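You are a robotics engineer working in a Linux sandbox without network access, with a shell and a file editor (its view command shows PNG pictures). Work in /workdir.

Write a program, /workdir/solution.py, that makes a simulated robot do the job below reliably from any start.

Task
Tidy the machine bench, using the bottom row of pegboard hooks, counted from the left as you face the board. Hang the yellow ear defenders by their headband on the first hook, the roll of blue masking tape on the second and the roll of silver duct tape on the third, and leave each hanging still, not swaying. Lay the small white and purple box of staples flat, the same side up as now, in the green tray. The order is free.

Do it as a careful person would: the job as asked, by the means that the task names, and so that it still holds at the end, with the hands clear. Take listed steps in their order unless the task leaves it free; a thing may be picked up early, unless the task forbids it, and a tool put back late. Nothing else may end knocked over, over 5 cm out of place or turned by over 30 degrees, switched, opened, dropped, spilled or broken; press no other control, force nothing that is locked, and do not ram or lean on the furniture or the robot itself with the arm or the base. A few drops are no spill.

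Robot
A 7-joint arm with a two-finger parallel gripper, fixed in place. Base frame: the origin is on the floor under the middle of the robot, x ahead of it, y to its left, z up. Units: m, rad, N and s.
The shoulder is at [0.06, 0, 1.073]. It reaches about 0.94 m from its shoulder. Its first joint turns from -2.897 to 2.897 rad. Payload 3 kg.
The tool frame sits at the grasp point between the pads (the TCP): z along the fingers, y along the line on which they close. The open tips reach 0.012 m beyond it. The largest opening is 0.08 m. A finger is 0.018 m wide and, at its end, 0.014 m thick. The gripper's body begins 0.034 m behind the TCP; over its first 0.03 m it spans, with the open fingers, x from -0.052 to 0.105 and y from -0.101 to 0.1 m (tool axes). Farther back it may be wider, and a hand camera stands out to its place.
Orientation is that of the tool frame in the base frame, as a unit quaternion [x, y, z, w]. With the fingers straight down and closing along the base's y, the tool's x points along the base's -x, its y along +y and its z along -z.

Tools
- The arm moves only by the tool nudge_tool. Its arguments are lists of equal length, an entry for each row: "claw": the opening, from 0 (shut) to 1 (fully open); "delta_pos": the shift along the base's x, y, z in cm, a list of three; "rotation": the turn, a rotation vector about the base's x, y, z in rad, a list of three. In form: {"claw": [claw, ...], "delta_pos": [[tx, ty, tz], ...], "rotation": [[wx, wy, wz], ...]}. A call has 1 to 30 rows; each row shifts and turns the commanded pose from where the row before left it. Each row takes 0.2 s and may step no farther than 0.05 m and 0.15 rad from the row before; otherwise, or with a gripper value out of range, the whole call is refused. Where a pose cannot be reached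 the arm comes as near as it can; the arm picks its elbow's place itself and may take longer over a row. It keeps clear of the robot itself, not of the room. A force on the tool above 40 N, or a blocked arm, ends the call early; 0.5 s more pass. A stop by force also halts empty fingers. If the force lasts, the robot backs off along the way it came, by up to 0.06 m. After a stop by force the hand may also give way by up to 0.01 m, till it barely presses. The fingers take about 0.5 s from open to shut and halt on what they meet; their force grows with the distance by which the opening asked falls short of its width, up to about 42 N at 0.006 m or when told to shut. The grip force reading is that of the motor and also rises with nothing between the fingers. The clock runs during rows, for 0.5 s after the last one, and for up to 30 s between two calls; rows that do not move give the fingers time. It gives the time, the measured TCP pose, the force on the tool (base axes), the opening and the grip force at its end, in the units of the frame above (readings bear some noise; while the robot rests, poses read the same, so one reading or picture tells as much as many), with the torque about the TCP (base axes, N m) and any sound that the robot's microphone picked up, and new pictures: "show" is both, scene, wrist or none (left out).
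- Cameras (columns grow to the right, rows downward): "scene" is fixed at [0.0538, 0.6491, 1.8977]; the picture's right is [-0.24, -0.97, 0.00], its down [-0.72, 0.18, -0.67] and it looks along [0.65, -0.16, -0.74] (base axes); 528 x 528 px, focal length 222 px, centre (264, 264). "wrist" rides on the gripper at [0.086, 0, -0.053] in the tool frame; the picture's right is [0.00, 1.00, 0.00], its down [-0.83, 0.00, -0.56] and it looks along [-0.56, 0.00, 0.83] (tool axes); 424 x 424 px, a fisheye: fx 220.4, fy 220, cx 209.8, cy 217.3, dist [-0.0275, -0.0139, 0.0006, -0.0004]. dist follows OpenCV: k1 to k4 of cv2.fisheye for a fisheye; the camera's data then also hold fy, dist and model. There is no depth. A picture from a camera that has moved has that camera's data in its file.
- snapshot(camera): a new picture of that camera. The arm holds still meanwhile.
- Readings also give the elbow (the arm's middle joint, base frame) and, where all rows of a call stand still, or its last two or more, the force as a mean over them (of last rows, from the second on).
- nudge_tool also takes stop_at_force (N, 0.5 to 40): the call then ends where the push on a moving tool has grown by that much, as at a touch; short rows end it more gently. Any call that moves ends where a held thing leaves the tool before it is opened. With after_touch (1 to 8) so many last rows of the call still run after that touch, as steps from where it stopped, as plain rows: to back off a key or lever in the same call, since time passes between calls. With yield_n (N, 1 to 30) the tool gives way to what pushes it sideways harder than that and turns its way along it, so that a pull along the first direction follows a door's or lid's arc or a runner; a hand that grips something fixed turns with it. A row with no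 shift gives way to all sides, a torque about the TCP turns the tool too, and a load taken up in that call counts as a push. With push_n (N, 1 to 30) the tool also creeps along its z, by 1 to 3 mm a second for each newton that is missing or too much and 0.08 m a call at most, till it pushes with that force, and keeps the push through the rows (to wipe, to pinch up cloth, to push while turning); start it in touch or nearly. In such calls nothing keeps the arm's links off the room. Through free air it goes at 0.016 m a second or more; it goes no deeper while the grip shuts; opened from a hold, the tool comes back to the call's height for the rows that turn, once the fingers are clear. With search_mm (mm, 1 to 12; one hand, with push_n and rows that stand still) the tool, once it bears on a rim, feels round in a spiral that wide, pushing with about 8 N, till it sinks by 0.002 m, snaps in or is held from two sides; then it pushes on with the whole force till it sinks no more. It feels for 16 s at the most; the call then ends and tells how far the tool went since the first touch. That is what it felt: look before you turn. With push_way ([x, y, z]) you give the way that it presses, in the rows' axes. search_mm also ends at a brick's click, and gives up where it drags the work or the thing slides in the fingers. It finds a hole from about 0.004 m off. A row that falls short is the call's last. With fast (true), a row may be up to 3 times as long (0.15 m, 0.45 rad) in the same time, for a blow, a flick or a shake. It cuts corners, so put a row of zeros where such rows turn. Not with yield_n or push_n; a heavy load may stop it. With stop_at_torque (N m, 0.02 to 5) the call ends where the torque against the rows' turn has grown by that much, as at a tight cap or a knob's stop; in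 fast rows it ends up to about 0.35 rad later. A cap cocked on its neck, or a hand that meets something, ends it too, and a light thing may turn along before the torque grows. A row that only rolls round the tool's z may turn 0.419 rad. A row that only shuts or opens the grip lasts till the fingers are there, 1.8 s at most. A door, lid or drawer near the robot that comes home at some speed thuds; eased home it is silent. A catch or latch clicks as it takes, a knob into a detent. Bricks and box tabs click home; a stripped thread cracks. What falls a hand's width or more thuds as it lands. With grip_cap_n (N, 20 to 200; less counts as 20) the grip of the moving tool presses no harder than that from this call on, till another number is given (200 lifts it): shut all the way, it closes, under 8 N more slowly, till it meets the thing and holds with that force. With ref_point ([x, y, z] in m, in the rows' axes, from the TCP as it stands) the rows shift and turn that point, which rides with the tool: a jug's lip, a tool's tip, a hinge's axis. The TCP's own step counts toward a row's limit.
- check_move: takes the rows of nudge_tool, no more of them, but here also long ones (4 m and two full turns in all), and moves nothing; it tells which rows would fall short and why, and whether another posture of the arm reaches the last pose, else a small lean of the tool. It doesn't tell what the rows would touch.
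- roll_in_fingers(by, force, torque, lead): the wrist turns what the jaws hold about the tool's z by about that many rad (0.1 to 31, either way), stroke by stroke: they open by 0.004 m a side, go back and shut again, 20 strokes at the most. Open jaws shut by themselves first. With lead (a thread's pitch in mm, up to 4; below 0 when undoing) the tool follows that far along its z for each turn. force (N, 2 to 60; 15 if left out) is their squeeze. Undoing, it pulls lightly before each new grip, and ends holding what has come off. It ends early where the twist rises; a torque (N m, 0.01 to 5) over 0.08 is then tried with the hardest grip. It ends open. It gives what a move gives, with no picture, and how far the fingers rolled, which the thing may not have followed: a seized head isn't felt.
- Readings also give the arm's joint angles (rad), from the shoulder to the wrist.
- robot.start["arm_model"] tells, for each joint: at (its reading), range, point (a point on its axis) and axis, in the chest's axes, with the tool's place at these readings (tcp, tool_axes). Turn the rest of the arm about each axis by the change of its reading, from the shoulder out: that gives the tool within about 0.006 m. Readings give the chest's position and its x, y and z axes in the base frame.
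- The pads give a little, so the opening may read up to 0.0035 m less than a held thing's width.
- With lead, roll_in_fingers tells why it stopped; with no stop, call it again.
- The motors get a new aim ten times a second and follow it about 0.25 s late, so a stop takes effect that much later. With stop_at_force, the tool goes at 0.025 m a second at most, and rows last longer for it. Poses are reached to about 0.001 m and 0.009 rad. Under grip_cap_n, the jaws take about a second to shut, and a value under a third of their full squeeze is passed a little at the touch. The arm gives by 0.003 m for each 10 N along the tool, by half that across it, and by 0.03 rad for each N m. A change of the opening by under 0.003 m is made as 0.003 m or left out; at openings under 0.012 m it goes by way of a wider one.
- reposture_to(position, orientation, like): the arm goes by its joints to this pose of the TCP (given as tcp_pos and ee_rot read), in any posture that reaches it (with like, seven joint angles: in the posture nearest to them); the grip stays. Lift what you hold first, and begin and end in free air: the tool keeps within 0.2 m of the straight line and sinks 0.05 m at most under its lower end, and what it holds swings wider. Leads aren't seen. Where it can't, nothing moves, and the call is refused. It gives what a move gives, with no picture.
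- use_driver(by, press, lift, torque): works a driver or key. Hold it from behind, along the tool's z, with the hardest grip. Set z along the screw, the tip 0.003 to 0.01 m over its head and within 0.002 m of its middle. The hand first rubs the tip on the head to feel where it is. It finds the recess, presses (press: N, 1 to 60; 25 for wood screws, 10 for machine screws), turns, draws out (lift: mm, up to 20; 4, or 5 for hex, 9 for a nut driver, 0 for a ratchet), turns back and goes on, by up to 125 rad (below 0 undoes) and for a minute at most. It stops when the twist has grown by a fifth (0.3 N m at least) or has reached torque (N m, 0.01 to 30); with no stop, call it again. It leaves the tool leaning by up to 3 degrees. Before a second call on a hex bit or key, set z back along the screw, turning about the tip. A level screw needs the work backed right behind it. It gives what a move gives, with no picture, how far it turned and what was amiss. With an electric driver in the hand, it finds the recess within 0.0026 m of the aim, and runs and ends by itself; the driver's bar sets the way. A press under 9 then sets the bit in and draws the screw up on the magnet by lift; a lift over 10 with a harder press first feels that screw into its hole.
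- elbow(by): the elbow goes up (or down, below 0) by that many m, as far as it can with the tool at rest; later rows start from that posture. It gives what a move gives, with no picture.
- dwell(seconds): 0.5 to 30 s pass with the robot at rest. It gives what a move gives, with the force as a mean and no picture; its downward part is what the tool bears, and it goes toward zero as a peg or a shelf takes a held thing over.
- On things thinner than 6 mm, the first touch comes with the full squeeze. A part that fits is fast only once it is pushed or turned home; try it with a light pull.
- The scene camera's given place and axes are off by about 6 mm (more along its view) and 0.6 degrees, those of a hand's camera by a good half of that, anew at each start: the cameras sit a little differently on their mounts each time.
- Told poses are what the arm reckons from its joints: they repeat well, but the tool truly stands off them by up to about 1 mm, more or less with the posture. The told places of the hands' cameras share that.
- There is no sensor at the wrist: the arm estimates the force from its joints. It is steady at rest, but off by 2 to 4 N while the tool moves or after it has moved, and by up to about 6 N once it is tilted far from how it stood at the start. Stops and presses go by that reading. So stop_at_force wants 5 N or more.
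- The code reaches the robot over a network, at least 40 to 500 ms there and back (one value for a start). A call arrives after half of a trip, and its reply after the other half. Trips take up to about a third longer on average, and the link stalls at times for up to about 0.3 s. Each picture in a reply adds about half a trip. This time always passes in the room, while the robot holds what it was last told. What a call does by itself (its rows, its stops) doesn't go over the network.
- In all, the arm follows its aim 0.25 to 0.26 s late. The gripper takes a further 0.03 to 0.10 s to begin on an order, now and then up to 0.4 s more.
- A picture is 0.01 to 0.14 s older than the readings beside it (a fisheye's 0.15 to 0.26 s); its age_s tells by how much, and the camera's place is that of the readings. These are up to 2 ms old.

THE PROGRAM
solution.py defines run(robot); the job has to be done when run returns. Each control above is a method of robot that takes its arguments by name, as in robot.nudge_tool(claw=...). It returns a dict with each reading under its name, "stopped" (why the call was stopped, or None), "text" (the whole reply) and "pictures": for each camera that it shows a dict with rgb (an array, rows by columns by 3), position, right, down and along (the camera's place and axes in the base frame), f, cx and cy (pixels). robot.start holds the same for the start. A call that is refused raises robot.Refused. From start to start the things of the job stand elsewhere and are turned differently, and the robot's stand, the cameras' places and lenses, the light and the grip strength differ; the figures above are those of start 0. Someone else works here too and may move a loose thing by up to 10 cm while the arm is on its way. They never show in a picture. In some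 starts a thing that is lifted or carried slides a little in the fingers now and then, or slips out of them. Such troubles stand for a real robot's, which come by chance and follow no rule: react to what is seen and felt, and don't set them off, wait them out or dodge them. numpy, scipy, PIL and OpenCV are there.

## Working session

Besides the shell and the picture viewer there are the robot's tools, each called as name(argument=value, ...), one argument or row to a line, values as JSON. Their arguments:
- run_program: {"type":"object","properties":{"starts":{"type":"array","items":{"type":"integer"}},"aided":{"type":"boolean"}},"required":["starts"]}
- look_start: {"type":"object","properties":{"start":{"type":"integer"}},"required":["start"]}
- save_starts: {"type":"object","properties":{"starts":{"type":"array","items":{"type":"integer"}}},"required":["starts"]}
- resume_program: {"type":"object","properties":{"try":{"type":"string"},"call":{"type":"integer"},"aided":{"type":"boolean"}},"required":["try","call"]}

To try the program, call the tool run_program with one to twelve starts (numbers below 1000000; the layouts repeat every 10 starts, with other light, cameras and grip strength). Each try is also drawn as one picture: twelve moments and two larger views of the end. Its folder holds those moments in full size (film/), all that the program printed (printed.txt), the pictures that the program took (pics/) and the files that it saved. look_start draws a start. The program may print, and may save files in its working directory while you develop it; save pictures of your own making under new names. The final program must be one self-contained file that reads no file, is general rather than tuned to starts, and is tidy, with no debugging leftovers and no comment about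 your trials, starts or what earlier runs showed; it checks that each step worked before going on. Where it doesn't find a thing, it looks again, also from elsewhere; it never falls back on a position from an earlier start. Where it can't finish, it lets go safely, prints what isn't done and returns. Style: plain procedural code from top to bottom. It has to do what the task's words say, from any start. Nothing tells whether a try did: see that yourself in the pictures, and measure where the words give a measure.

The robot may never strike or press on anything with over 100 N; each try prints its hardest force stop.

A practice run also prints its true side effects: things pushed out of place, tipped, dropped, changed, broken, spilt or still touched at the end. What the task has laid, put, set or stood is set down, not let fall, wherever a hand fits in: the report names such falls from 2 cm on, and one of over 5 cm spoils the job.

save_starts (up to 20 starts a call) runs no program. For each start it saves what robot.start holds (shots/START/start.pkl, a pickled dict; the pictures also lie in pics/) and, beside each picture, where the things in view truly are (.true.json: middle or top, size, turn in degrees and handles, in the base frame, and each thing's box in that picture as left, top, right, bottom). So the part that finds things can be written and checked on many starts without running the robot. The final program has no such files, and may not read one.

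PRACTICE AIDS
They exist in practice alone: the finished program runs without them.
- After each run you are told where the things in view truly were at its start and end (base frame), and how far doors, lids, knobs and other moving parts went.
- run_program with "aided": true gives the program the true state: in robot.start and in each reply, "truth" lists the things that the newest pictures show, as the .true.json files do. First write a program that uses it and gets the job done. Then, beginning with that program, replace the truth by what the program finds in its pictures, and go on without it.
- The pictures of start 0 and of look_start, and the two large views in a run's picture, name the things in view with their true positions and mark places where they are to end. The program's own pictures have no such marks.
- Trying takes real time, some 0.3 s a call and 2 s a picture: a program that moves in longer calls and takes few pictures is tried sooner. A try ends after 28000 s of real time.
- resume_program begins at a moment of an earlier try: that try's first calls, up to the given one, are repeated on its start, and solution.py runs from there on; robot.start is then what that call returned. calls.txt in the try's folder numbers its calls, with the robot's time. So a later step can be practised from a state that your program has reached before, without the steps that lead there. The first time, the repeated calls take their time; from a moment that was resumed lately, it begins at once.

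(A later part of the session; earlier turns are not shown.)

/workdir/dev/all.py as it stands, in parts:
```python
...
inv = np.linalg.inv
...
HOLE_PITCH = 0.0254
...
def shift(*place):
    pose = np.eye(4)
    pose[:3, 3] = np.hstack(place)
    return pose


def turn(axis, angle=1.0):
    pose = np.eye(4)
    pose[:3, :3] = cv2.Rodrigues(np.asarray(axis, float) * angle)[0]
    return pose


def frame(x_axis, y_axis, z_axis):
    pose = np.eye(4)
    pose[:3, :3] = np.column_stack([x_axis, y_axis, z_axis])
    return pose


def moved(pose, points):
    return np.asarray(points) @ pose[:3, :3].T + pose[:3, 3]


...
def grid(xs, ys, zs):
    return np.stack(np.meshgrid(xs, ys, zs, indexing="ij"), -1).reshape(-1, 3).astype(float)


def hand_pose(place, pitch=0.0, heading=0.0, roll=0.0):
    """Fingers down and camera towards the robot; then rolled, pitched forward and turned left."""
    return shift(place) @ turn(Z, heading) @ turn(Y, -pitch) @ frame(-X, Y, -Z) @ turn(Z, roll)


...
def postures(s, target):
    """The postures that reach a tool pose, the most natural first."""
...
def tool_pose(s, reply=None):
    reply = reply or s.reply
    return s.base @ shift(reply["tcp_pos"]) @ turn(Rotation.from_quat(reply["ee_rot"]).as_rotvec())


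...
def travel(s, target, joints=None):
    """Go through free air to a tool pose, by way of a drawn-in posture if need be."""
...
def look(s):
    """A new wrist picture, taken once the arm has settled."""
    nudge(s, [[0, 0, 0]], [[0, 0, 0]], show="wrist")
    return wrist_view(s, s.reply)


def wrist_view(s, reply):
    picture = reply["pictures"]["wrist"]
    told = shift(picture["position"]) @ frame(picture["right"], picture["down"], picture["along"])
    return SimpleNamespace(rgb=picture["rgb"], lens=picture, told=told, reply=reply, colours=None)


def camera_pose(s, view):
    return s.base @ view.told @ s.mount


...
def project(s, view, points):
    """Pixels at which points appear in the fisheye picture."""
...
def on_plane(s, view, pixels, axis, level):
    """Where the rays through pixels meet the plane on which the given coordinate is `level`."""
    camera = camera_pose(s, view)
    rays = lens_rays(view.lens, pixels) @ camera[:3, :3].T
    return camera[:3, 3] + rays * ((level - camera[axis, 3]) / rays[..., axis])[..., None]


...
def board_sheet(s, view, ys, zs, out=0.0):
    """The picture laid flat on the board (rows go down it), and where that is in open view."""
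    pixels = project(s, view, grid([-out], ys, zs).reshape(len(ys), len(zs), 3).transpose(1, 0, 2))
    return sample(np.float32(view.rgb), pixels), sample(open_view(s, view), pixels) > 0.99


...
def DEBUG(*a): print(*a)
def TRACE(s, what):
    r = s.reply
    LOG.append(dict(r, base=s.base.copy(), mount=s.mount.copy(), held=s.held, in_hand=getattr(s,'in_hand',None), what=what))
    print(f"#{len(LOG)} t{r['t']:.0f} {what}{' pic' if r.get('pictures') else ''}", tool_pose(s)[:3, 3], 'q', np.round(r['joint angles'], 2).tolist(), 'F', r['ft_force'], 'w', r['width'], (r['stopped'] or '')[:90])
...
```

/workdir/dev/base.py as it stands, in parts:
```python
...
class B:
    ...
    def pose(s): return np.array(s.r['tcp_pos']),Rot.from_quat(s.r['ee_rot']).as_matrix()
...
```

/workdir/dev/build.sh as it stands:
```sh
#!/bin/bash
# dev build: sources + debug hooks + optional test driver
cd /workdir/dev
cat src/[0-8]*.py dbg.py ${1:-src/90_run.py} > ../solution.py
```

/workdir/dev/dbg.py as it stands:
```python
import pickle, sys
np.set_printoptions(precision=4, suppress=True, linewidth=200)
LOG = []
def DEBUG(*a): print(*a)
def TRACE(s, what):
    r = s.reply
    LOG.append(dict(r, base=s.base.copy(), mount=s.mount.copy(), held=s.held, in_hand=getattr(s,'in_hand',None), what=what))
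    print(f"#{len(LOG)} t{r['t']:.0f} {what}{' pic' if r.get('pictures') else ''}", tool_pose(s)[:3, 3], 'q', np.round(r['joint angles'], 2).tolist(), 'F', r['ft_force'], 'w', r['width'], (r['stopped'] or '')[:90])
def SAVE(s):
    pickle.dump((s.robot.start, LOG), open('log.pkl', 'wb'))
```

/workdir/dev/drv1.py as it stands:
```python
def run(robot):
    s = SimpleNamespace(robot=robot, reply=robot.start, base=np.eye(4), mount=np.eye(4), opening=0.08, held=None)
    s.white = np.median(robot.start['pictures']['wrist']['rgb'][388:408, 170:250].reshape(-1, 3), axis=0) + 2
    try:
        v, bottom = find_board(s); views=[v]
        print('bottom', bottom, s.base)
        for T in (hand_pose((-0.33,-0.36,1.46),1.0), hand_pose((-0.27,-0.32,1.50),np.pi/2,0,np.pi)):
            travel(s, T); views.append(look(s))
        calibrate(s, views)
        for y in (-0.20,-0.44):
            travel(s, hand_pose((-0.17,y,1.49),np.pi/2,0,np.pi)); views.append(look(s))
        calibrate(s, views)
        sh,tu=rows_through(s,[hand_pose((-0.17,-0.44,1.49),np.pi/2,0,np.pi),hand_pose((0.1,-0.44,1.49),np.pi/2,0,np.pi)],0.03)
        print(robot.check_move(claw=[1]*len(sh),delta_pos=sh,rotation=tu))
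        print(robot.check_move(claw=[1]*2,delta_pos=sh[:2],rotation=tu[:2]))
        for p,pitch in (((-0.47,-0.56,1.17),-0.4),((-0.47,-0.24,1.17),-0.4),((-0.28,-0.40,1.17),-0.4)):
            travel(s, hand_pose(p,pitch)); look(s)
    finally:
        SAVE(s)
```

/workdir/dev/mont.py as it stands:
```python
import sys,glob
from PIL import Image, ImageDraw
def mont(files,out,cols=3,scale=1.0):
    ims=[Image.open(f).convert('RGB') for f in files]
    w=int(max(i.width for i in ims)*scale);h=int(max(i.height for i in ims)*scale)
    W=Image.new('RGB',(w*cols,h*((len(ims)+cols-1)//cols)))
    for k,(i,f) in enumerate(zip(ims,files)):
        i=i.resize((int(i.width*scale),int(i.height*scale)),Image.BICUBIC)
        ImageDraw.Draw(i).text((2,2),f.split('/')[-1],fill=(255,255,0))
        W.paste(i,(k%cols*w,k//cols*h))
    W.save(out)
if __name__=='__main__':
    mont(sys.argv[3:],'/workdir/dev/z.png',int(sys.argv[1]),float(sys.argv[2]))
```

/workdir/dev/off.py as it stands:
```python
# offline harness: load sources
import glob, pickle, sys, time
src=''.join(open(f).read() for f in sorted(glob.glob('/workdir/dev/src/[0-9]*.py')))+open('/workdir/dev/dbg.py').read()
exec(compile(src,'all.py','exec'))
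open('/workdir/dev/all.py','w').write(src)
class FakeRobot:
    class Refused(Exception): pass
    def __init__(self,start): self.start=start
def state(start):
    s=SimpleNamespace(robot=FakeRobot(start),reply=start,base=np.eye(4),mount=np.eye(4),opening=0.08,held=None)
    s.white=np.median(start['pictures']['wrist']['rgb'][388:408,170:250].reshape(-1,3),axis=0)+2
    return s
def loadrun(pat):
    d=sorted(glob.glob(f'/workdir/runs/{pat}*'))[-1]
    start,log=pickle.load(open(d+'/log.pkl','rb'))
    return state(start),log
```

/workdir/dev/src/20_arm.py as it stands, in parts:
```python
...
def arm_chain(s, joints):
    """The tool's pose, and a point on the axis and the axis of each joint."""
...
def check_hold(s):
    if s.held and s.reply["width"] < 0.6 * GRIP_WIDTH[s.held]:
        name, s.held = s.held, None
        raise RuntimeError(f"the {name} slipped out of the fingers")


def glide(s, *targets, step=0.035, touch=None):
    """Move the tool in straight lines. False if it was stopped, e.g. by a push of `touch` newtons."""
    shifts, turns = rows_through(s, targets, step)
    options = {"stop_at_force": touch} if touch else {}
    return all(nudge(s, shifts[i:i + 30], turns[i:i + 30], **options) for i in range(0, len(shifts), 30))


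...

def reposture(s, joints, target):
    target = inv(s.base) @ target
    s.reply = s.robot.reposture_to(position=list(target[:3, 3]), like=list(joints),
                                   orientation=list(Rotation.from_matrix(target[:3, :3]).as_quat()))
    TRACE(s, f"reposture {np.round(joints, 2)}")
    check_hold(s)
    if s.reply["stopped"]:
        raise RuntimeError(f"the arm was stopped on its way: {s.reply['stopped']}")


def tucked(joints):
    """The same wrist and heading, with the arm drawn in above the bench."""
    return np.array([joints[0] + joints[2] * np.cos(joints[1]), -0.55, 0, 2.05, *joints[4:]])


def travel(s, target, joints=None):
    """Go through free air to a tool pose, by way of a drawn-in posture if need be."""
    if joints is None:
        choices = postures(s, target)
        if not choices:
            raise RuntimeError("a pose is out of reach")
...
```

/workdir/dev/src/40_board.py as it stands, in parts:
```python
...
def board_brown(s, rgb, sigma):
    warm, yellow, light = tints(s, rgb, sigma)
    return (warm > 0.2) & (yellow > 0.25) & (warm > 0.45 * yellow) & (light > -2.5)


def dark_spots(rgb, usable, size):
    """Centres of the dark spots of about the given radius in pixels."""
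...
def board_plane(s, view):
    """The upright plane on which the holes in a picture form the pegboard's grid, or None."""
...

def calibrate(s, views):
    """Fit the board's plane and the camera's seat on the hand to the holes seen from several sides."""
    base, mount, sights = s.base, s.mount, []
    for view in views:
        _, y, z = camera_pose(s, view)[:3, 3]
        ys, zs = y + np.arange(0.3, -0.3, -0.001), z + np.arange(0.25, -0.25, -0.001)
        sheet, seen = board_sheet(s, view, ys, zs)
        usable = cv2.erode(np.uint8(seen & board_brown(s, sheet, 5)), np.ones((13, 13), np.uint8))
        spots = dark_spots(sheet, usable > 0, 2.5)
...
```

```bash
cd /workdir/dev; python3 - <<'EOF'
p='src/20_arm.py'
t=open(p).read()
a=t.index('def reposture(');b=t.index('def tucked(')
t=t[:a]+'''def reposture(s, joints, target):
    """Go by the joints to a tool pose. If the arm refuses, lead the tool along that way in rows."""
    goal = inv(s.base) @ target
    way = [arm_chain(s, q)[0] for q in np.linspace(s.reply["joint angles"], joints, 13)[1:-1]] + [target]
    for first in (0, 4, 8):
        try:
            s.reply = s.robot.reposture_to(position=list(goal[:3, 3]), like=list(joints),
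                                           orientation=list(Rotation.from_matrix(goal[:3, :3]).as_quat()))
            TRACE(s, f"reposture {np.round(joints, 2).tolist()}")
            break
        except s.robot.Refused:
            DEBUG("reposture refused")
            if not glide(s, *way[first:first + 4]):
                break
    check_hold(s)
    if s.reply["stopped"]:
        raise RuntimeError(f"the arm was stopped on its way: {s.reply['stopped']}")


'''+t[b:]
open(p,'w').write(t)
p='drv1.py'
t=open(p).read()
a=t.index("        sh,tu=");b=t.index("        for p,pitch")
t=t[:a]+t[b:]
open(p,'w').write(t)
EOF
./build.sh drv1.py
```

```text
(no output)
```

run_program(
  starts=[3],
  aided=true,
)

```text
start 3: the program crashed; ended at 18 s after 11 calls; force stops 0; side effects: none; picture: runs/010_start3/film.png
truly, at the start (base frame, m): ear defenders middle [0.59, 0.27, 0.921], turned -116.0 degrees; bottom left pegboard hook top [0.36, 0.81, 1.503], turned -45.0 degrees; masking tape middle [0.231, 0.293, 0.892], turned 16.0 degrees; bottom second pegboard hook top [0.551, 0.642, 1.502], turned -45.0 degrees; duct tape middle [0.353, 0.162, 0.904], turned -144.0 degrees; bottom third pegboard hook top [0.701, 0.468, 1.503], turned -45.0 degrees; staple box middle [0.359, 0.452, 0.892], turned -90.0 degrees; offcuts tray inside top [0.573, -0.021, 0.928], turned 135.0 degrees; borer switch middle [0.704, -0.032, 1.236], turned to -24.0 degrees (shut -24.0, open 24.0); borer feed lever middle [0.756, -0.097, 1.324], turned to -0.0 degrees (shut 0.0, open 60.0); borer quill middle [0.746, 0.011, 1.114], slid to -0.0 (shut 0.0, open 0.05); borer spindle middle [0.746, 0.011, 1.018], turned to 0.0 degrees (shut 0.0, open 360.0); offcuts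 tray middle [0.573, -0.021, 0.96], turned 135.0 degrees
truly, at the end (base frame, m): ear defenders middle [0.59, 0.27, 0.921], turned -116.0 degrees; bottom left pegboard hook top [0.36, 0.81, 1.503], turned -45.0 degrees; masking tape middle [0.231, 0.293, 0.892], turned 16.0 degrees; bottom second pegboard hook top [0.551, 0.642, 1.502], turned -45.0 degrees; duct tape middle [0.353, 0.162, 0.904], turned -144.0 degrees; bottom third pegboard hook top [0.701, 0.468, 1.503], turned -45.0 degrees; staple box middle [0.359, 0.452, 0.892], turned -90.0 degrees; offcuts tray inside top [0.573, -0.021, 0.928], turned 135.0 degrees; putty jar middle [0.509, 0.649, 1.335], turned -51.0 degrees; putty jar middle [0.566, 0.592, 1.335], turned -49.0 degrees; putty jar middle [0.449, 0.708, 1.335], turned -46.0 degrees; putty jar middle [0.624, 0.535, 1.335], turned -44.0 degrees; masking tape middle [0.647, 0.558, 1.669], turned 124.0 degrees; masking tape middle [0.379, 0.829, 1.668], turned 125.0 degrees; insulating tape middle [0.776, 0.436, 1.688], turned 124.0 degrees
truly, parts that move: borer switch turns from -24 (shut) to 24 (open) degrees: -24 at the start, -24 to -24 on the way, -24 at the end; borer feed lever turns from 0 (shut) to 60 (open) degrees: -0 at the start, -0 to -0 on the way, -0 at the end; borer quill slides from 0 (shut) to 50 (open) mm: -0 at the start, -0 to -0 on the way, -0 at the end; borer spindle turns from 0 (shut) to 360 (open) degrees: 0 at the start, 0 to 0 on the way, 0 at the end
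#1 t2 nudge [ 0.4094 -0.0873  1.3458] q [-0.15, -0.52, -0.06, 1.87, -0.03, 1.79, -0.21] F [1.1, -0.2, -0.4] w 0.0801 
reposture refused
#2 t4 nudge [ 0.4378 -0.0241  1.3626] q [-0.09, -0.65, 0.01, 2.01, 0.02, 1.48, -0.18] F [1.1, -0.4, -1.0] w 0.0801 
#3 t6 reposture [0.34, -0.92, -0.02, 2.31, -0.04, 0.85, 0.03] [0.4233 0.1116 1.4199] q [0.33, -0.92, -0.02, 2.31, -0.03, 0.85, 0.02] F [2.4, -2.0, -1.1] w 0.0801 
#4 t7 nudge pic [0.4232 0.1118 1.4201] q [0.33, -0.92, -0.02, 2.31, -0.03, 0.85, 0.02] F [2.6, -1.9, -1.2] w 0.0801 
board_plane 350 [0.888 0.799 0.577]
#5 t9 reposture [0.9, -0.8, -0.06, 2.25, -0.1, 0.79, 0.07] [0.3532 0.3014 1.4198] q [0.87, -0.8, -0.04, 2.25, -0.09, 0.79, 0.07] F [0.5, 1.5, -0.3] w 0.0801 
#6 t10 nudge pic [0.3533 0.3014 1.4198] q [0.88, -0.8, -0.05, 2.25, -0.08, 0.79, 0.06] F [0.7, 1.3, -0.8] w 0.0801 
board_plane 210 [0.904 0.779 0.506]
bottom 1.1999999999999993 [[ 0.7119  0.7023  0.     -0.8733]
 [-0.7023  0.7119  0.     -0.3965]
 [ 0.      0.      1.      0.    ]
 [ 0.      0.      0.      1.    ]]
#7 t12 reposture [0.7, -0.55, 0.19, 2.03, -0.03, 0.66, 0.15] [-0.3301 -0.3601  1.4597] q [0.7, -0.55, 0.19, 2.03, -0.03, 0.66, 0.15] F [-1.4, -0.5, -0.6] w 0.0801 
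#8 t13 nudge pic [-0.3302 -0.3597  1.4597] q [0.7, -0.55, 0.19, 2.03, -0.03, 0.66, 0.15] F [-1.3, -0.2, -1.0] w 0.0801 
#9 t17 reposture [0.69, -0.35, 0.13, 1.91, -1.33, 0.04, -1.76] [-0.2698 -0.3198  1.4999] q [0.68, -0.35, 0.14, 1.91, -1.31, 0.03, -1.78] F [1.4, 2.2, -2.6] w 0.0801 
#10 t18 nudge pic [-0.27   -0.3203  1.4997] q [0.68, -0.35, 0.14, 1.91, -1.31, 0.03, -1.78] F [1.9, 2.5, -2.4] w 0.0801 
calibrate [258, 261, 303] [ 0.56 -0.76 -0.09  0.66  0.4  -0.77 -0.1  -1.12] [0.2605 0.9769] [[-0.0, 0.0], [0.0, -0.0], [12.7, -0.0]]
Traceback (most recent call last):
  File "solution.py", line 487, in run
    calibrate(s, views)
    ~~~~~~~~~^^^^^^^^^^
  File "solution.py", line 434, in calibrate
    raise RuntimeError("the pictures of the pegboard do not agree")
RuntimeError: the pictures of the pegboard do not agree
```

```bash
cd /workdir/dev; python3 mont.py 2 1.5 ../runs/010*/pics/*wrist.png; ls ../runs/010*/pics
```

```text
000_scene.json
000_scene.png
000_wrist.json
000_wrist.png
006_wrist.json
006_wrist.png
008_wrist.json
008_wrist.png
011_wrist.json
011_wrist.png
013_wrist.json
013_wrist.png
```

View /workdir/dev/z.png

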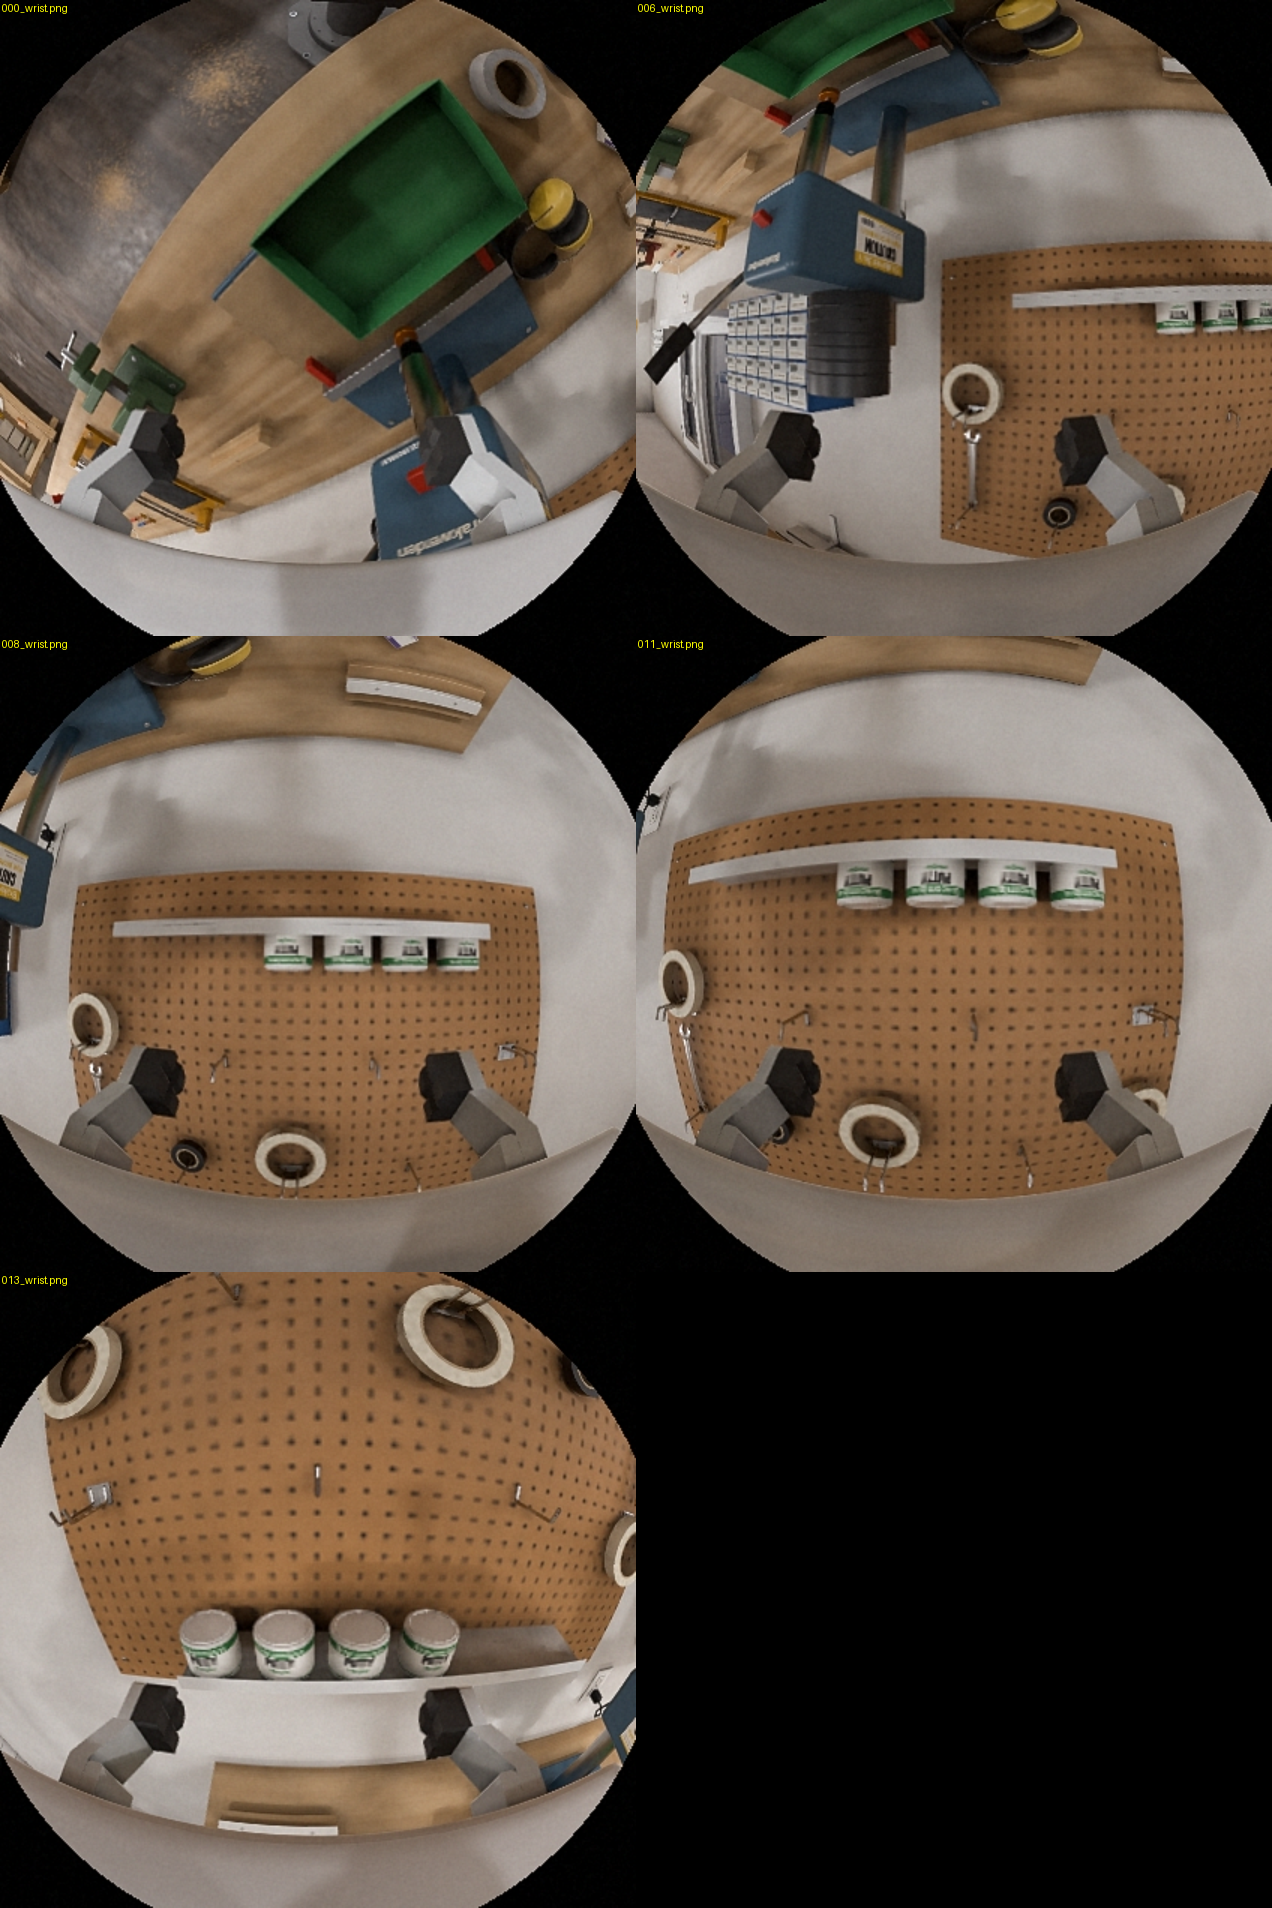

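```bash
cd /workdir/dev; cat > t7.py <<'EOF'
from off import *
s,log=loadrun('010')
L=[l for l in log if l.get('pictures')]
s.base=L[-1]['base']
views=[wrist_view(s,l) for l in L[1:]]
def sheets():
    ys,zs=np.arange(0.05,-0.75,-0.0007),np.arange(1.60,1.42,-0.0007)
    return np.vstack([np.uint8(np.clip(board_sheet(s,v,ys,zs)[0]*1.3,0,255)) for v in views])
cv2.imwrite('z.png',sheets()[...,::-1])
EOF
python3 t7.py
```

```text
(no output)
```

View /workdir/dev/z.png

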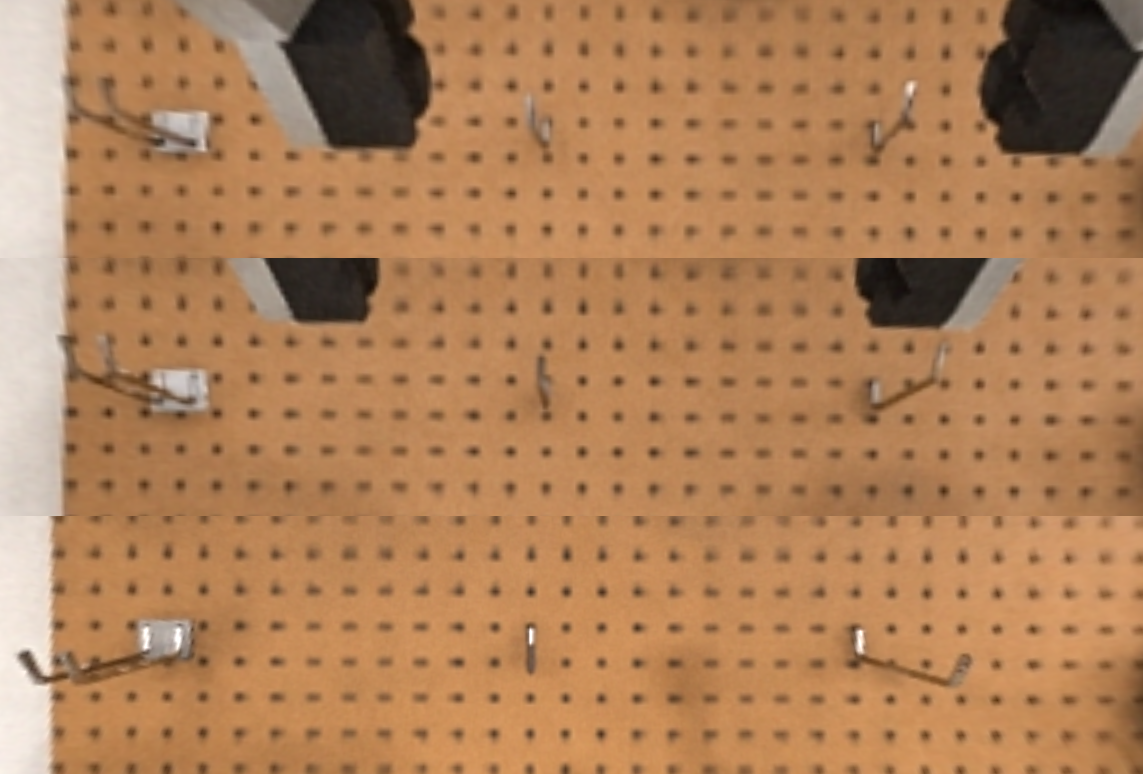

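```bash
cd /workdir/dev; python3 - <<'EOF'
p='src/40_board.py'
t=open(p).read()
a=t.index('def calibrate(')
t=t[:a]+'''def board_corner(s, view):
    """The board's lower left corner."""
    ys, zs = np.arange(0.8, -1.0, -0.002), np.arange(1.9, 1.05, -0.002)
    sheet, seen = board_sheet(s, view, ys, zs)
    brown = cv2.morphologyEx(np.uint8(seen & board_brown(s, sheet, 1)), cv2.MORPH_OPEN, np.ones((5, 5)))
    _, labels, sizes, _ = cv2.connectedComponentsWithStats(brown)
    board = labels == 1 + np.argmax(sizes[1:, cv2.CC_STAT_AREA])
    return np.array([0, ys[np.argmax(board.sum(axis=0) > 40)], zs[board.sum(axis=1) > 20][-1]])


def calibrate(s, views, corner_views):
    """Fit the board's plane and the camera's seat on the hand to the holes seen from several sides.

    The board's corner settles which hole is which; then all holes have to lie on one grid.
    """
    base, sights = s.base, []
    corners = [(view, project(s, view, board_corner(s, view))) for view in corner_views]
    for view in views:
        _, y, z = camera_pose(s, view)[:3, 3]
        ys, zs = y + np.arange(0.3, -0.3, -0.001), z + np.arange(0.25, -0.25, -0.001)
        sheet, seen = board_sheet(s, view, ys, zs)
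        usable = cv2.erode(np.uint8(seen & board_brown(s, sheet, 5)), np.ones((13, 13), np.uint8))
        spots = dark_spots(sheet, usable > 0, 2.5)
        points = np.column_stack([0 * spots[:, 0], [ys[0], zs[0]] - 0.001 * spots])
        sights.append((view, project(s, view, points)))

    def waves(change):
        s.base = shift(0.003 * change[0], 0, 0) @ turn(Z, 0.01 * change[1]) @ base
        s.mount = shift(0.003 * change[2:5]) @ turn(0.006 * change[5:8])
        return [np.exp(2j * np.pi / HOLE_PITCH * on_plane(s, view, pixels, 0, 0)[:, 1:])
                for view, pixels in sights]

    def corner_spread():
        seen = np.array([on_plane(s, view, pixel, 0, 0) for view, pixel in corners])
        return seen - seen.mean(axis=0), seen.mean(axis=0)

    def misfit(change, one_grid):
        seen = [np.vstack(waves(change))] if one_grid else waves(change)
        off_grid = np.vstack([np.angle(wave / wave.mean(axis=0)) for wave in seen]).ravel() / 0.2
        off_corner = corner_spread()[0].ravel() * (0 if one_grid else 2000)
        return np.r_[np.arcsinh(np.arcsinh(off_grid)), off_corner, 3 * change[2:]]

    change = np.zeros(8)
    for one_grid in (False, True):
        change = least_squares(misfit, change, args=(one_grid,), max_nfev=25).x
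        DEBUG("calibrate", change.round(2), [np.round(np.angle(w.mean(axis=0)/np.vstack(waves(change)).mean(axis=0))*4.04,1).tolist() for w in waves(change)], corner_spread()[0][:,1:].round(4).tolist())
    agreement = np.abs(np.vstack(waves(change)).mean(axis=0)).min()
    spread, corner = corner_spread()
    s.base = shift(0, -corner[1], 0) @ s.base
    return agreement > 0.6 and np.abs(spread).max() < 0.008


def find_board(s):
    """Look round for the pegboard and set up the room frame. Returns a picture that faces it."""
    shoulder = arm_chain(s, s.reply["joint angles"])[1][0] * [1, 1, 0]

    def look_out(heading):
        target = hand_pose(shoulder + moved(turn(Z, heading), (0.42, 0, 1.42)), 0.9, heading)
        reposture(s, postures(s, target)[0], target)
        return look(s)

    here = tool_pose(s)
    inward = shoulder - here[:3, 3] * [1, 1, 0]
    glide(s, shift(inward * (1 - 0.36 / np.linalg.norm(inward)) + 0.04 * Z) @ here)
    for heading in (0.3, 0.9, -0.3, -0.9, 1.5, -1.5):
        plane = board_plane(s, look_out(heading))
        if plane is not None:
            view = look_out(np.arctan2(plane[1, 0], plane[0, 0]))
            plane = board_plane(s, view)
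        if plane is not None:
            s.base = inv(plane) @ s.base
            s.base = shift(0, -board_corner(s, view)[1], 0) @ s.base
            return view
    raise RuntimeError("the pegboard was not found")


'''
open(p,'w').write(t)
EOF
cat > drv1.py <<'EOF'
def run(robot):
    s = SimpleNamespace(robot=robot, reply=robot.start, base=np.eye(4), mount=np.eye(4), opening=0.08, held=None)
    s.white = np.median(robot.start['pictures']['wrist']['rgb'][388:408, 170:250].reshape(-1, 3), axis=0) + 2
    try:
        views=[find_board(s)]
        for T in (hand_pose((-0.30,-0.40,1.46),1.0), hand_pose((-0.27,-0.30,1.47),1.65,0,np.pi),
                  hand_pose((-0.20,-0.16,1.47),1.65,-0.3,np.pi), hand_pose((-0.20,-0.47,1.47),1.65,0.3,np.pi)):
            travel(s, T); views.append(look(s))
        print(calibrate(s, views, views[:3]))
        print([moved(s.base,t['top']) for t in robot.start['truth'] if 'hook' in t['name']])
        for p,pitch in (((-0.47,-0.56,1.17),-0.4),((-0.47,-0.24,1.17),-0.4),((-0.28,-0.40,1.17),-0.4)):
            travel(s, hand_pose(p,pitch)); look(s)
    finally:
        SAVE(s)
EOF
sed -i 's/^    print(f"#{len(LOG)}/    if VERBOSE or r["stopped"]: print(f"#{len(LOG)}/; s/^LOG = \[\]/LOG = []; VERBOSE = True/' dbg.py
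./build.sh drv1.py
```

```text
(no output)
```

run_program(
  starts=[1,4,6],
  aided=true,
)

```text
start 1: the program ran to its end; ended at 53 s after 25 calls; force stops 0; side effects: none; picture: runs/011_start1/film.png
truly, at the start (base frame, m): ear defenders middle [0.723, -0.243, 0.921], turned 35.0 degrees; bottom left pegboard hook top [0.877, 0.268, 1.503], turned -90.0 degrees; masking tape middle [0.455, -0.027, 0.892], turned -56.0 degrees; bottom second pegboard hook top [0.893, 0.014, 1.502], turned -90.0 degrees; duct tape middle [0.396, -0.196, 0.904], turned -16.0 degrees; bottom third pegboard hook top [0.877, -0.214, 1.503], turned -90.0 degrees; staple box middle [0.62, 0.027, 0.892], turned 85.0 degrees; offcuts tray inside top [0.44, -0.47, 0.928], turned 90.0 degrees; putty jar middle [0.869, -0.032, 1.335], turned -94.0 degrees; putty jar middle [0.869, -0.113, 1.335], turned -89.0 degrees; putty jar middle [0.868, 0.049, 1.335], turned -96.0 degrees; putty jar middle [0.868, 0.134, 1.335], turned -91.0 degrees
truly, at the end (base frame, m): ear defenders middle [0.723, -0.243, 0.921], turned 35.0 degrees; bottom left pegboard hook top [0.877, 0.268, 1.503], turned -90.0 degrees; masking tape middle [0.455, -0.027, 0.892], turned -56.0 degrees; bottom second pegboard hook top [0.893, 0.014, 1.502], turned -90.0 degrees; duct tape middle [0.396, -0.196, 0.904], turned -16.0 degrees; bottom third pegboard hook top [0.877, -0.214, 1.503], turned -90.0 degrees; staple box middle [0.62, 0.027, 0.892], turned 85.0 degrees; offcuts tray inside top [0.44, -0.47, 0.928], turned 90.0 degrees; putty jar middle [0.869, -0.032, 1.335], turned -94.0 degrees; putty jar middle [0.869, -0.113, 1.335], turned -89.0 degrees; putty jar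 middle [0.868, 0.049, 1.335], turned -96.0 degrees; light rail moulding middle [0.77, 0.09, 0.905], turned 90.0 degrees; putty jar middle [0.868, 0.134, 1.335], turned -91.0 degrees; cabinet bottom offcut middle [0.77, 0.09, 0.889], turned 90.0 degrees; nailer trigger middle [0.452, 0.185, 0.91], slid to -0.0 (shut 0.0, open 0.008); brad nailer middle [0.45, 0.215, 0.91], turned 0.0 degrees
truly, parts that move: borer switch turns from -24 (shut) to 24 (open) degrees: -24 at the start, -24 to -24 on the way, -24 at the end; borer quill slides from 0 (shut) to 50 (open) mm: -0 at the start, -0 to -0 on the way, -0 at the end; borer spindle turns from 0 (shut) to 360 (open) degrees: 0 at the start, 0 to 0 on the way, 0 at the end; nailer contact tip slides from 0 (shut) to 6 (open) mm: -0 at the start, -0 to -0 on the way, -0 at the end; nailer trigger slides from 0 (shut) to 8 (open) mm: -0 at the start, -0 to -0 on the way, -0 at the end
 0.12, 1.55, -1.73, 0.67, -1.44] F [-0.1, 1.7, -5.3] w 0.0799 
#12 t22 nudge pic [-0.2001 -0.1604  1.47  ] q [0.25, 0.03, 0.12, 1.55, -1.73, 0.67, -1.44] F [-0.1, 1.6, -5.4] w 0.0799 
#13 t24 reposture [0.36, -0.55, 0.0, 2.05, -1.73, 0.67, -1.44] [-0.3843 -0.2292  1.5198] q [0.32, -0.55, 0.03, 2.05, -1.72, 0.65, -1.44] F [1.9, 2.4, -4.7] w 0.0799 
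#14 t28 reposture [-0.31, -0.55, 0.0, 2.05, -0.51, -0.05, -3.43] [-0.4011 -0.4525  1.5947] q [-0.27, -0.55, -0.04, 2.04, -0.62, -0.04, -3.34] F [-0.8, 2.8, -3.7] w 0.0799 
#15 t32 reposture [-1.53, 0.82, 1.78, 1.75, -0.51, -0.05, -3.43] [-0.2003 -0.4698  1.4704] q [-1.52, 0.83, 1.77, 1.74, -0.59, -0.04, -3.36] F [0.0, -0.1, -3.2] w 0.0799 
#16 t33 nudge pic [-0.2002 -0.4695  1.4703] q [-1.52, 0.83, 1.77, 1.74, -0.59, -0.04, -3.36] F [0.1, 0.0, -3.3] w 0.0799 
calibrate [ 1.   -0.21 -0.62  1.53 -0.55 -1.43 -0.14  1.12] [[2.5, 11.0], [3.4, 10.2], [-1.6, -1.5], [-2.3, -1.4], [-2.1, -1.1]] [[-0.0004, -0.0032], [-0.0006, -0.0018], [0.001, 0.005]]
calibrate [ 1.03 -0.19 -1.61  2.   -0.26 -0.97  0.09  1.09] [[-0.3, -12.5], [0.4, 12.5], [0.2, -0.1], [-0.1, 0.0], [-0.2, 0.0]] [[-0.0015, -0.0034], [-0.0017, -0.0018], [0.0032, 0.0052]]
False
[array([-0.051 , -0.0781,  1.503 ]), array([-0.0352, -0.3321,  1.502 ]), array([-0.0514, -0.5601,  1.503 ])]
#17 t38 reposture [-0.32, -0.55, 0.0, 2.05, -0.59, -0.04, -3.36] [-0.396  -0.4467  1.589 ] q [-0.3, -0.55, -0.02, 2.04, -0.65, -0.04, -3.31] F [1.6, 2.4, -4.0] w 0.0799 
#18 t43 reposture [-0.42, -0.55, 0.0, 2.05, -0.16, 1.72, -0.41] [-0.5578 -0.5211  1.2851] q [-0.4, -0.55, -0.01, 2.05, -0.16, 1.71, -0.41] F [-0.1, -3.1, 0.3] w 0.0799 
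#19 t45 reposture [-0.44, -0.1, 0.02, 1.89, -0.16, 1.72, -0.41] [-0.4699 -0.5604  1.1702] q [-0.4, -0.1, -0.02, 1.89, -0.16, 1.72, -0.41] F [-1.3, -1.4, -0.2] w 0.0799 
#20 t46 nudge pic [-0.47   -0.5603  1.1703] q [-0.4, -0.1, -0.02, 1.89, -0.16, 1.72, -0.41] F [-1.5, -1.4, -0.4] w 0.0799 
#21 t48 reposture [0.21, -0.21, 0.0, 2.0, 0.08, 1.74, 0.21] [-0.4702 -0.2394  1.1702] q [0.2, -0.2, 0.02, 2.0, 0.08, 1.74, 0.22] F [-0.8, -1.2, -0.4] w 0.0799 
#22 t50 nudge pic [-0.4699 -0.2398  1.1701] q [0.2, -0.2, 0.01, 2.0, 0.09, 1.74, 0.21] F [-0.7, -1.3, -0.5] w 0.0799 
#23 t52 reposture [-0.05, 0.41, -0.04, 1.2, -0.02, 1.93, -0.09] [-0.2802 -0.4007  1.1697] q [-0.04, 0.41, -0.05, 1.2, -0.02, 1.92, -0.09] F [-0.5, 0.6, 0.6] w 0.0799 
#24 t53 nudge pic [-0.2803 -0.4     1.1701] q [-0.04, 0.41, -0.05, 1.21, -0.02, 1.92, -0.09] F [-0.7, 0.7, 0.7] w 0.0799

start 4: the program ran to its end; ended at 36 s after 21 calls; force stops 0; side effects: none; picture: runs/011_start4/film.png
truly, at the start (base frame, m): ear defenders middle [0.661, -0.095, 0.921], turned 82.0 degrees; bottom left pegboard hook top [0.827, 0.418, 1.503], turned -90.0 degrees; masking tape middle [0.331, 0.151, 0.892], turned 11.0 degrees; bottom second pegboard hook top [0.843, 0.164, 1.502], turned -90.0 degrees; duct tape middle [0.414, -0.065, 0.904], turned 55.0 degrees; bottom third pegboard hook top [0.827, -0.064, 1.503], turned -90.0 degrees; staple box middle [0.8, 0.073, 0.892], turned 170.0 degrees; offcuts tray inside top [0.39, -0.32, 0.928], turned 90.0 degrees; putty jar middle [0.819, 0.037, 1.335], turned -89.0 degrees; putty jar middle [0.819, 0.118, 1.335], turned -94.0 degrees; putty jar middle [0.818, 0.199, 1.335], turned -96.0 degrees; putty jar middle [0.818, 0.284, 1.335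], turned -91.0 degrees
truly, at the end (base frame, m): ear defenders middle [0.661, -0.095, 0.921], turned 82.0 degrees; bottom left pegboard hook top [0.827, 0.418, 1.503], turned -90.0 degrees; masking tape middle [0.331, 0.151, 0.892], turned 11.0 degrees; bottom second pegboard hook top [0.843, 0.164, 1.502], turned -90.0 degrees; duct tape middle [0.414, -0.065, 0.904], turned 55.0 degrees; bottom third pegboard hook top [0.827, -0.064, 1.503], turned -90.0 degrees; staple box middle [0.8, 0.073, 0.892], turned 170.0 degrees; offcuts tray inside top [0.39, -0.32, 0.928], turned 90.0 degrees; putty jar middle [0.819, 0.118, 1.335], turned -94.0 degrees; putty jar middle [0.819, 0.037, 1.335], turned -89.0 degrees; putty jar middle [0.818, 0.199, 1.335], turned -96.0 degrees; light rail moulding middle [0.72, 0.24, 0.905], turned 90.0 degrees; putty jar middle [0.818, 0.284, 1.335], turned -91.0 degrees; cabinet bottom offcut middle [0.72, 0.24, 0.889], turned 90.0 degrees; nailer trigger middle [0.402, 0.335, 0.91], slid to -0.0 (shut 0.0, open 0.008); brad nailer middle [0.4, 0.365, 0.91], turned 0.0 degrees
truly, parts that move: borer quill slides from 0 (shut) to 50 (open) mm: -0 at the start, -0 to -0 on the way, -0 at the end; borer spindle turns from 0 (shut) to 360 (open) degrees: 0 at the start, 0 to 0 on the way, 0 at the end; nailer contact tip slides from 0 (shut) to 6 (open) mm: -0 at the start, -0 to -0 on the way, -0 at the end; nailer trigger slides from 0 (shut) to 8 (open) mm: -0 at the start, -0 to -0 on the way, -0 at the end
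rd_plane 219 [0.914 0.003 0.496]
#7 t11 reposture [-0.03, -0.48, 0.18, 1.97, -0.1, 0.65, 0.22] [-0.3    -0.3993  1.4598] q [-0.02, -0.48, 0.18, 1.97, -0.1, 0.66, 0.22] F [-1.5, -2.2, 3.2] w 0.08 
#8 t12 nudge pic [-0.3    -0.3996  1.4598] q [-0.02, -0.48, 0.18, 1.97, -0.1, 0.65, 0.22] F [-1.8, -2.3, 3.0] w 0.08 
#9 t15 reposture [0.18, -0.34, 0.1, 1.91, -1.84, 0.28, -1.28] [-0.2699 -0.3001  1.4695] q [0.16, -0.34, 0.12, 1.91, -1.85, 0.28, -1.27] F [-2.8, -1.7, 5.7] w 0.08 
#10 t16 nudge pic [-0.2699 -0.3003  1.4697] q [0.16, -0.34, 0.12, 1.91, -1.84, 0.28, -1.27] F [-2.9, -1.6, 5.5] w 0.08 
#11 t18 reposture [0.73, 0.12, -0.08, 1.45, -1.66, 0.96, -1.51] [-0.2001 -0.1601  1.4697] q [0.72, 0.12, -0.07, 1.46, -1.66, 0.96, -1.52] F [-0.9, -3.2, 4.6] w 0.08 
#12 t19 nudge pic [-0.2001 -0.16    1.4699] q [0.72, 0.12, -0.06, 1.46, -1.66, 0.96, -1.51] F [-1.3, -2.5, 4.7] w 0.08 
#13 t22 reposture [1.05, -0.12, -1.2, 1.77, -1.21, -0.5, -2.06] [-0.1997 -0.4697  1.4698] q [0.97, -0.09, -1.16, 1.75, -1.23, -0.52, -2.01] F [-3.0, -1.9, 2.8] w 0.08 
#14 t23 nudge pic [-0.2    -0.4699  1.4697] q [0.97, -0.09, -1.16, 1.75, -1.23, -0.52, -2.01] F [-3.2, -2.0, 2.6] w 0.08 
calibrate [ 0.79  0.15  1.08  0.98 -0.6  -1.54 -0.81 -0.73] [[3.2, 10.4], [3.5, 10.1], [-1.9, -1.6], [-1.9, -1.6], [-2.2, -1.3]] [[-0.0021, -0.0028], [0.0002, -0.0026], [0.0019, 0.0053]]
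calibrate [ 0.67  0.09  0.38  1.44 -0.04 -1.06 -1.04 -0.89] [[-0.2, 12.6], [0.1, -12.7], [0.1, 0.0], [0.0, 0.0], [-0.0, -0.1]] [[-0.0043, -0.003], [-0.0016, -0.0021], [0.0059, 0.0051]]
False
[array([-0.0501, -0.0722,  1.503 ]), array([-0.0347, -0.3262,  1.502 ]), array([-0.0512, -0.5542,  1.503 ])]
#15 t28 reposture [-0.22, -0.38, 0.05, 2.17, -0.05, 1.75, -0.18] [-0.4701 -0.5595  1.1699] q [-0.19, -0.38, 0.03, 2.17, -0.06, 1.74, -0.17] F [1.3, -0.2, 0.9] w 0.08 
#16 t28 nudge pic [-0.47   -0.5596  1.1701] q [-0.19, -0.38, 0.03, 2.17, -0.06, 1.75, -0.17] F [1.2, -0.2, 1.1] w 0.08 
#17 t31 reposture [0.54, -0.19, -0.02, 2.0, 0.19, 1.69, 0.51] [-0.4704 -0.2399  1.1699] q [0.52, -0.2, 0.0, 2.0, 0.19, 1.69, 0.51] F [0.9, -0.1, 0.2] w 0.08 
#18 t32 nudge pic [-0.4704 -0.2399  1.1698] q [0.52, -0.2, 0.0, 2.0, 0.2, 1.69, 0.51] F [1.1, -0.2, 0.2] w 0.08 
#19 t34 reposture [0.17, 0.23, -0.03, 1.47, 0.06, 1.84, 0.14] [-0.28   -0.3991  1.1697] q [0.18, 0.23, -0.04, 1.47, 0.06, 1.84, 0.14] F [-0.9, -0.1, -0.3] w 0.08 
#20 t36 nudge pic [-0.2797 -0.4005  1.1697] q [0.18, 0.23, -0.04, 1.47, 0.06, 1.84, 0.14] F [-0.7, 0.5, -0.2] w 0.08

start 6: the program ran to its end; ended at 34 s after 21 calls; force stops 0; side effects: none; picture: runs/011_start6/film.png
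truly, at the start (base frame, m): ear defenders middle [0.595, 0.44, 0.921], turned 6.0 degrees; bottom left pegboard hook top [0.36, 0.81, 1.503], turned -45.0 degrees; masking tape middle [0.175, 0.248, 0.892], turned -103.0 degrees; bottom second pegboard hook top [0.551, 0.642, 1.502], turned -45.0 degrees; duct tape middle [0.355, 0.186, 0.904], turned 45.0 degrees; bottom third pegboard hook top [0.701, 0.468, 1.503], turned -45.0 degrees; staple box middle [0.447, 0.264, 0.892], turned -31.0 degrees; offcuts tray inside top [0.573, -0.021, 0.928], turned 135.0 degrees; borer quill middle [0.746, 0.011, 1.114], slid to -0.0 (shut 0.0, open 0.05); borer feed lever middle [0.756, -0.097, 1.324], turned to -0.0 degrees (shut 0.0, open 60.0); borer spindle middle [0.746, 0.011, 1.018], turned to 0.0 degrees (shut 0.0, open 360.0); offcuts tray middle [0.573, -0.021, 0.96], turned 135.0 degrees; masking tape middle [0.899, 0.307, 1.465], turned 124.0 degrees; putty jar middle [0.624, 0.535, 1.335], turned -44.0 degrees
truly, at the end (base frame, m): ear defenders middle [0.595, 0.44, 0.921], turned 6.0 degrees; bottom left pegboard hook top [0.36, 0.81, 1.503], turned -45.0 degrees; masking tape middle [0.175, 0.248, 0.892], turned -103.0 degrees; bottom second pegboard hook top [0.551, 0.642, 1.502], turned -45.0 degrees; duct tape middle [0.355, 0.186, 0.904], turned 45.0 degrees; bottom third pegboard hook top [0.701, 0.468, 1.503], turned -45.0 degrees; staple box middle [0.447, 0.264, 0.892], turned -31.0 degrees; offcuts tray inside top [0.573, -0.021, 0.928], turned 135.0 degrees; putty jar middle [0.566, 0.592, 1.335], turned -49.0 degrees; putty jar middle [0.624, 0.535, 1.335], turned -44.0 degrees; putty jar middle [0.509, 0.649, 1.335], turned -51.0 degrees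; light rail moulding middle [0.41, 0.608, 0.905], turned 135.0 degrees; putty jar middle [0.449, 0.708, 1.335], turned -46.0 degrees; cabinet bottom offcut middle [0.41, 0.608, 0.889], turned 135.0 degrees; nailer trigger middle [0.118, 0.45, 0.91], slid to -0.0 (shut 0.0, open 0.008); brad nailer middle [0.095, 0.47, 0.91], turned 45.0 degrees
truly, parts that move: borer quill slides from 0 (shut) to 50 (open) mm: -0 at the start, -0 to -0 on the way, -0 at the end; borer feed lever turns from 0 (shut) to 60 (open) degrees: -0 at the start, -0 to -0 on the way, -0 at the end; borer spindle turns from 0 (shut) to 360 (open) degrees: 0 at the start, 0 to 0 on the way, 0 at the end; borer switch turns from -24 (shut) to 24 (open) degrees: -24 at the start, -24 to -24 on the way, -24 at the end; nailer contact tip slides from 0 (shut) to 6 (open) mm: -0 at the start, -0 to -0 on the way, -0 at the end; nailer trigger slides from 0 (shut) to 8 (open) mm: -0 at the start, -0 to -0 on the way, -0 at the end
 0.08 
board_plane 215 [0.944 0.786 0.514]
#7 t10 reposture [0.7, -0.45, 0.12, 1.96, 0.01, 0.63, 0.05] [-0.3    -0.4     1.4601] q [0.71, -0.45, 0.12, 1.96, 0.0, 0.63, 0.06] F [-0.6, -0.8, -0.6] w 0.08 
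#8 t11 nudge pic [-0.2999 -0.4     1.4598] q [0.71, -0.45, 0.12, 1.96, 0.0, 0.62, 0.06] F [-1.2, 0.3, -0.9] w 0.08 
#9 t14 reposture [0.85, -0.31, 0.06, 1.86, -1.98, 0.14, -1.15] [-0.2698 -0.2997  1.47  ] q [0.81, -0.31, 0.1, 1.86, -1.98, 0.13, -1.14] F [0.1, 0.3, 0.4] w 0.08 
#10 t15 nudge pic [-0.27   -0.2997  1.47  ] q [0.81, -0.31, 0.1, 1.86, -1.97, 0.13, -1.14] F [0.2, 0.3, 0.2] w 0.08 
#11 t17 reposture [1.39, 0.06, -0.06, 1.53, -1.68, 0.85, -1.48] [-0.1997 -0.1596  1.4696] q [1.23, 0.06, 0.1, 1.52, -1.69, 0.86, -1.49] F [-1.3, -1.2, 0.3] w 0.08 
#12 t18 nudge pic [-0.1997 -0.16    1.4699] q [1.23, 0.06, 0.1, 1.53, -1.7, 0.85, -1.49] F [-1.0, -1.2, 0.3] w 0.08 
#13 t22 reposture [2.24, -0.61, -1.21, 1.95, -0.14, -0.21, -3.57] [-0.1999 -0.4699  1.4699] q [2.37, -0.37, -1.66, 1.59, -1.6, -0.39, -1.91] F [-0.8, 0.8, 0.7] w 0.08 
#14 t23 nudge pic [-0.1999 -0.4699  1.4699] q [2.37, -0.37, -1.66, 1.59, -1.6, -0.39, -1.91] F [-0.8, 0.5, 0.8] w 0.08 
calibrate [ 0.89 -0.01  0.79 -0.01 -0.56 -1.05 -0.4   0.07] [[1.7, -11.2], [2.1, -11.7], [-0.7, 1.2], [-1.3, 0.7], [-1.6, 0.3]] [[-0.0011, -0.0023], [-0.0014, -0.0026], [0.0025, 0.0049]]
calibrate [ 0.66  0.02  0.23 -0.14 -0.22 -1.02 -0.32 -0.06] [[-0.2, -12.7], [0.2, 12.3], [0.4, 0.3], [-0.3, -0.1], [-0.3, -0.6]] [[-0.0019, -0.0027], [-0.0023, -0.0028], [0.0042, 0.0055]]
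False
[array([-0.0514, -0.0736,  1.503 ]), array([-0.0351, -0.3275,  1.502 ]), array([-0.0521, -0.5566,  1.503 ])]
#15 t28 reposture [0.46, -0.29, 0.05, 2.08, -0.1, 1.73, -0.28] [-0.47   -0.56    1.1696] q [0.46, -0.29, 0.04, 2.08, -0.1, 1.73, -0.28] F [-0.3, -0.2, -0.5] w 0.08 
#16 t28 nudge pic [-0.4697 -0.5598  1.1697] q [0.46, -0.29, 0.04, 2.08, -0.1, 1.73, -0.28] F [-0.2, -0.5, -0.7] w 0.08 
#17 t31 reposture [1.17, -0.22, 0.02, 2.02, 0.16, 1.71, 0.4] [-0.4703 -0.2393  1.17  ] q [1.13, -0.22, 0.05, 2.02, 0.16, 1.71, 0.39] F [-0.1, 0.0, -1.3] w 0.08 
#18 t31 nudge pic [-0.4702 -0.2396  1.1701] q [1.13, -0.22, 0.05, 2.02, 0.17, 1.71, 0.39] F [-0.1, 0.0, -1.3] w 0.08 
#19 t33 reposture [0.87, 0.28, -0.04, 1.4, 0.03, 1.86, 0.05] [-0.2801 -0.4004  1.1691] q [0.85, 0.28, -0.01, 1.41, 0.03, 1.86, 0.05] F [-0.8, 0.2, -0.7] w 0.08 
#20 t34 nudge pic [-0.28   -0.4002  1.1701] q [0.85, 0.27, -0.01, 1.4, 0.02, 1.86, 0.05] F [-0.8, -0.4, -0.8] w 0.08
```

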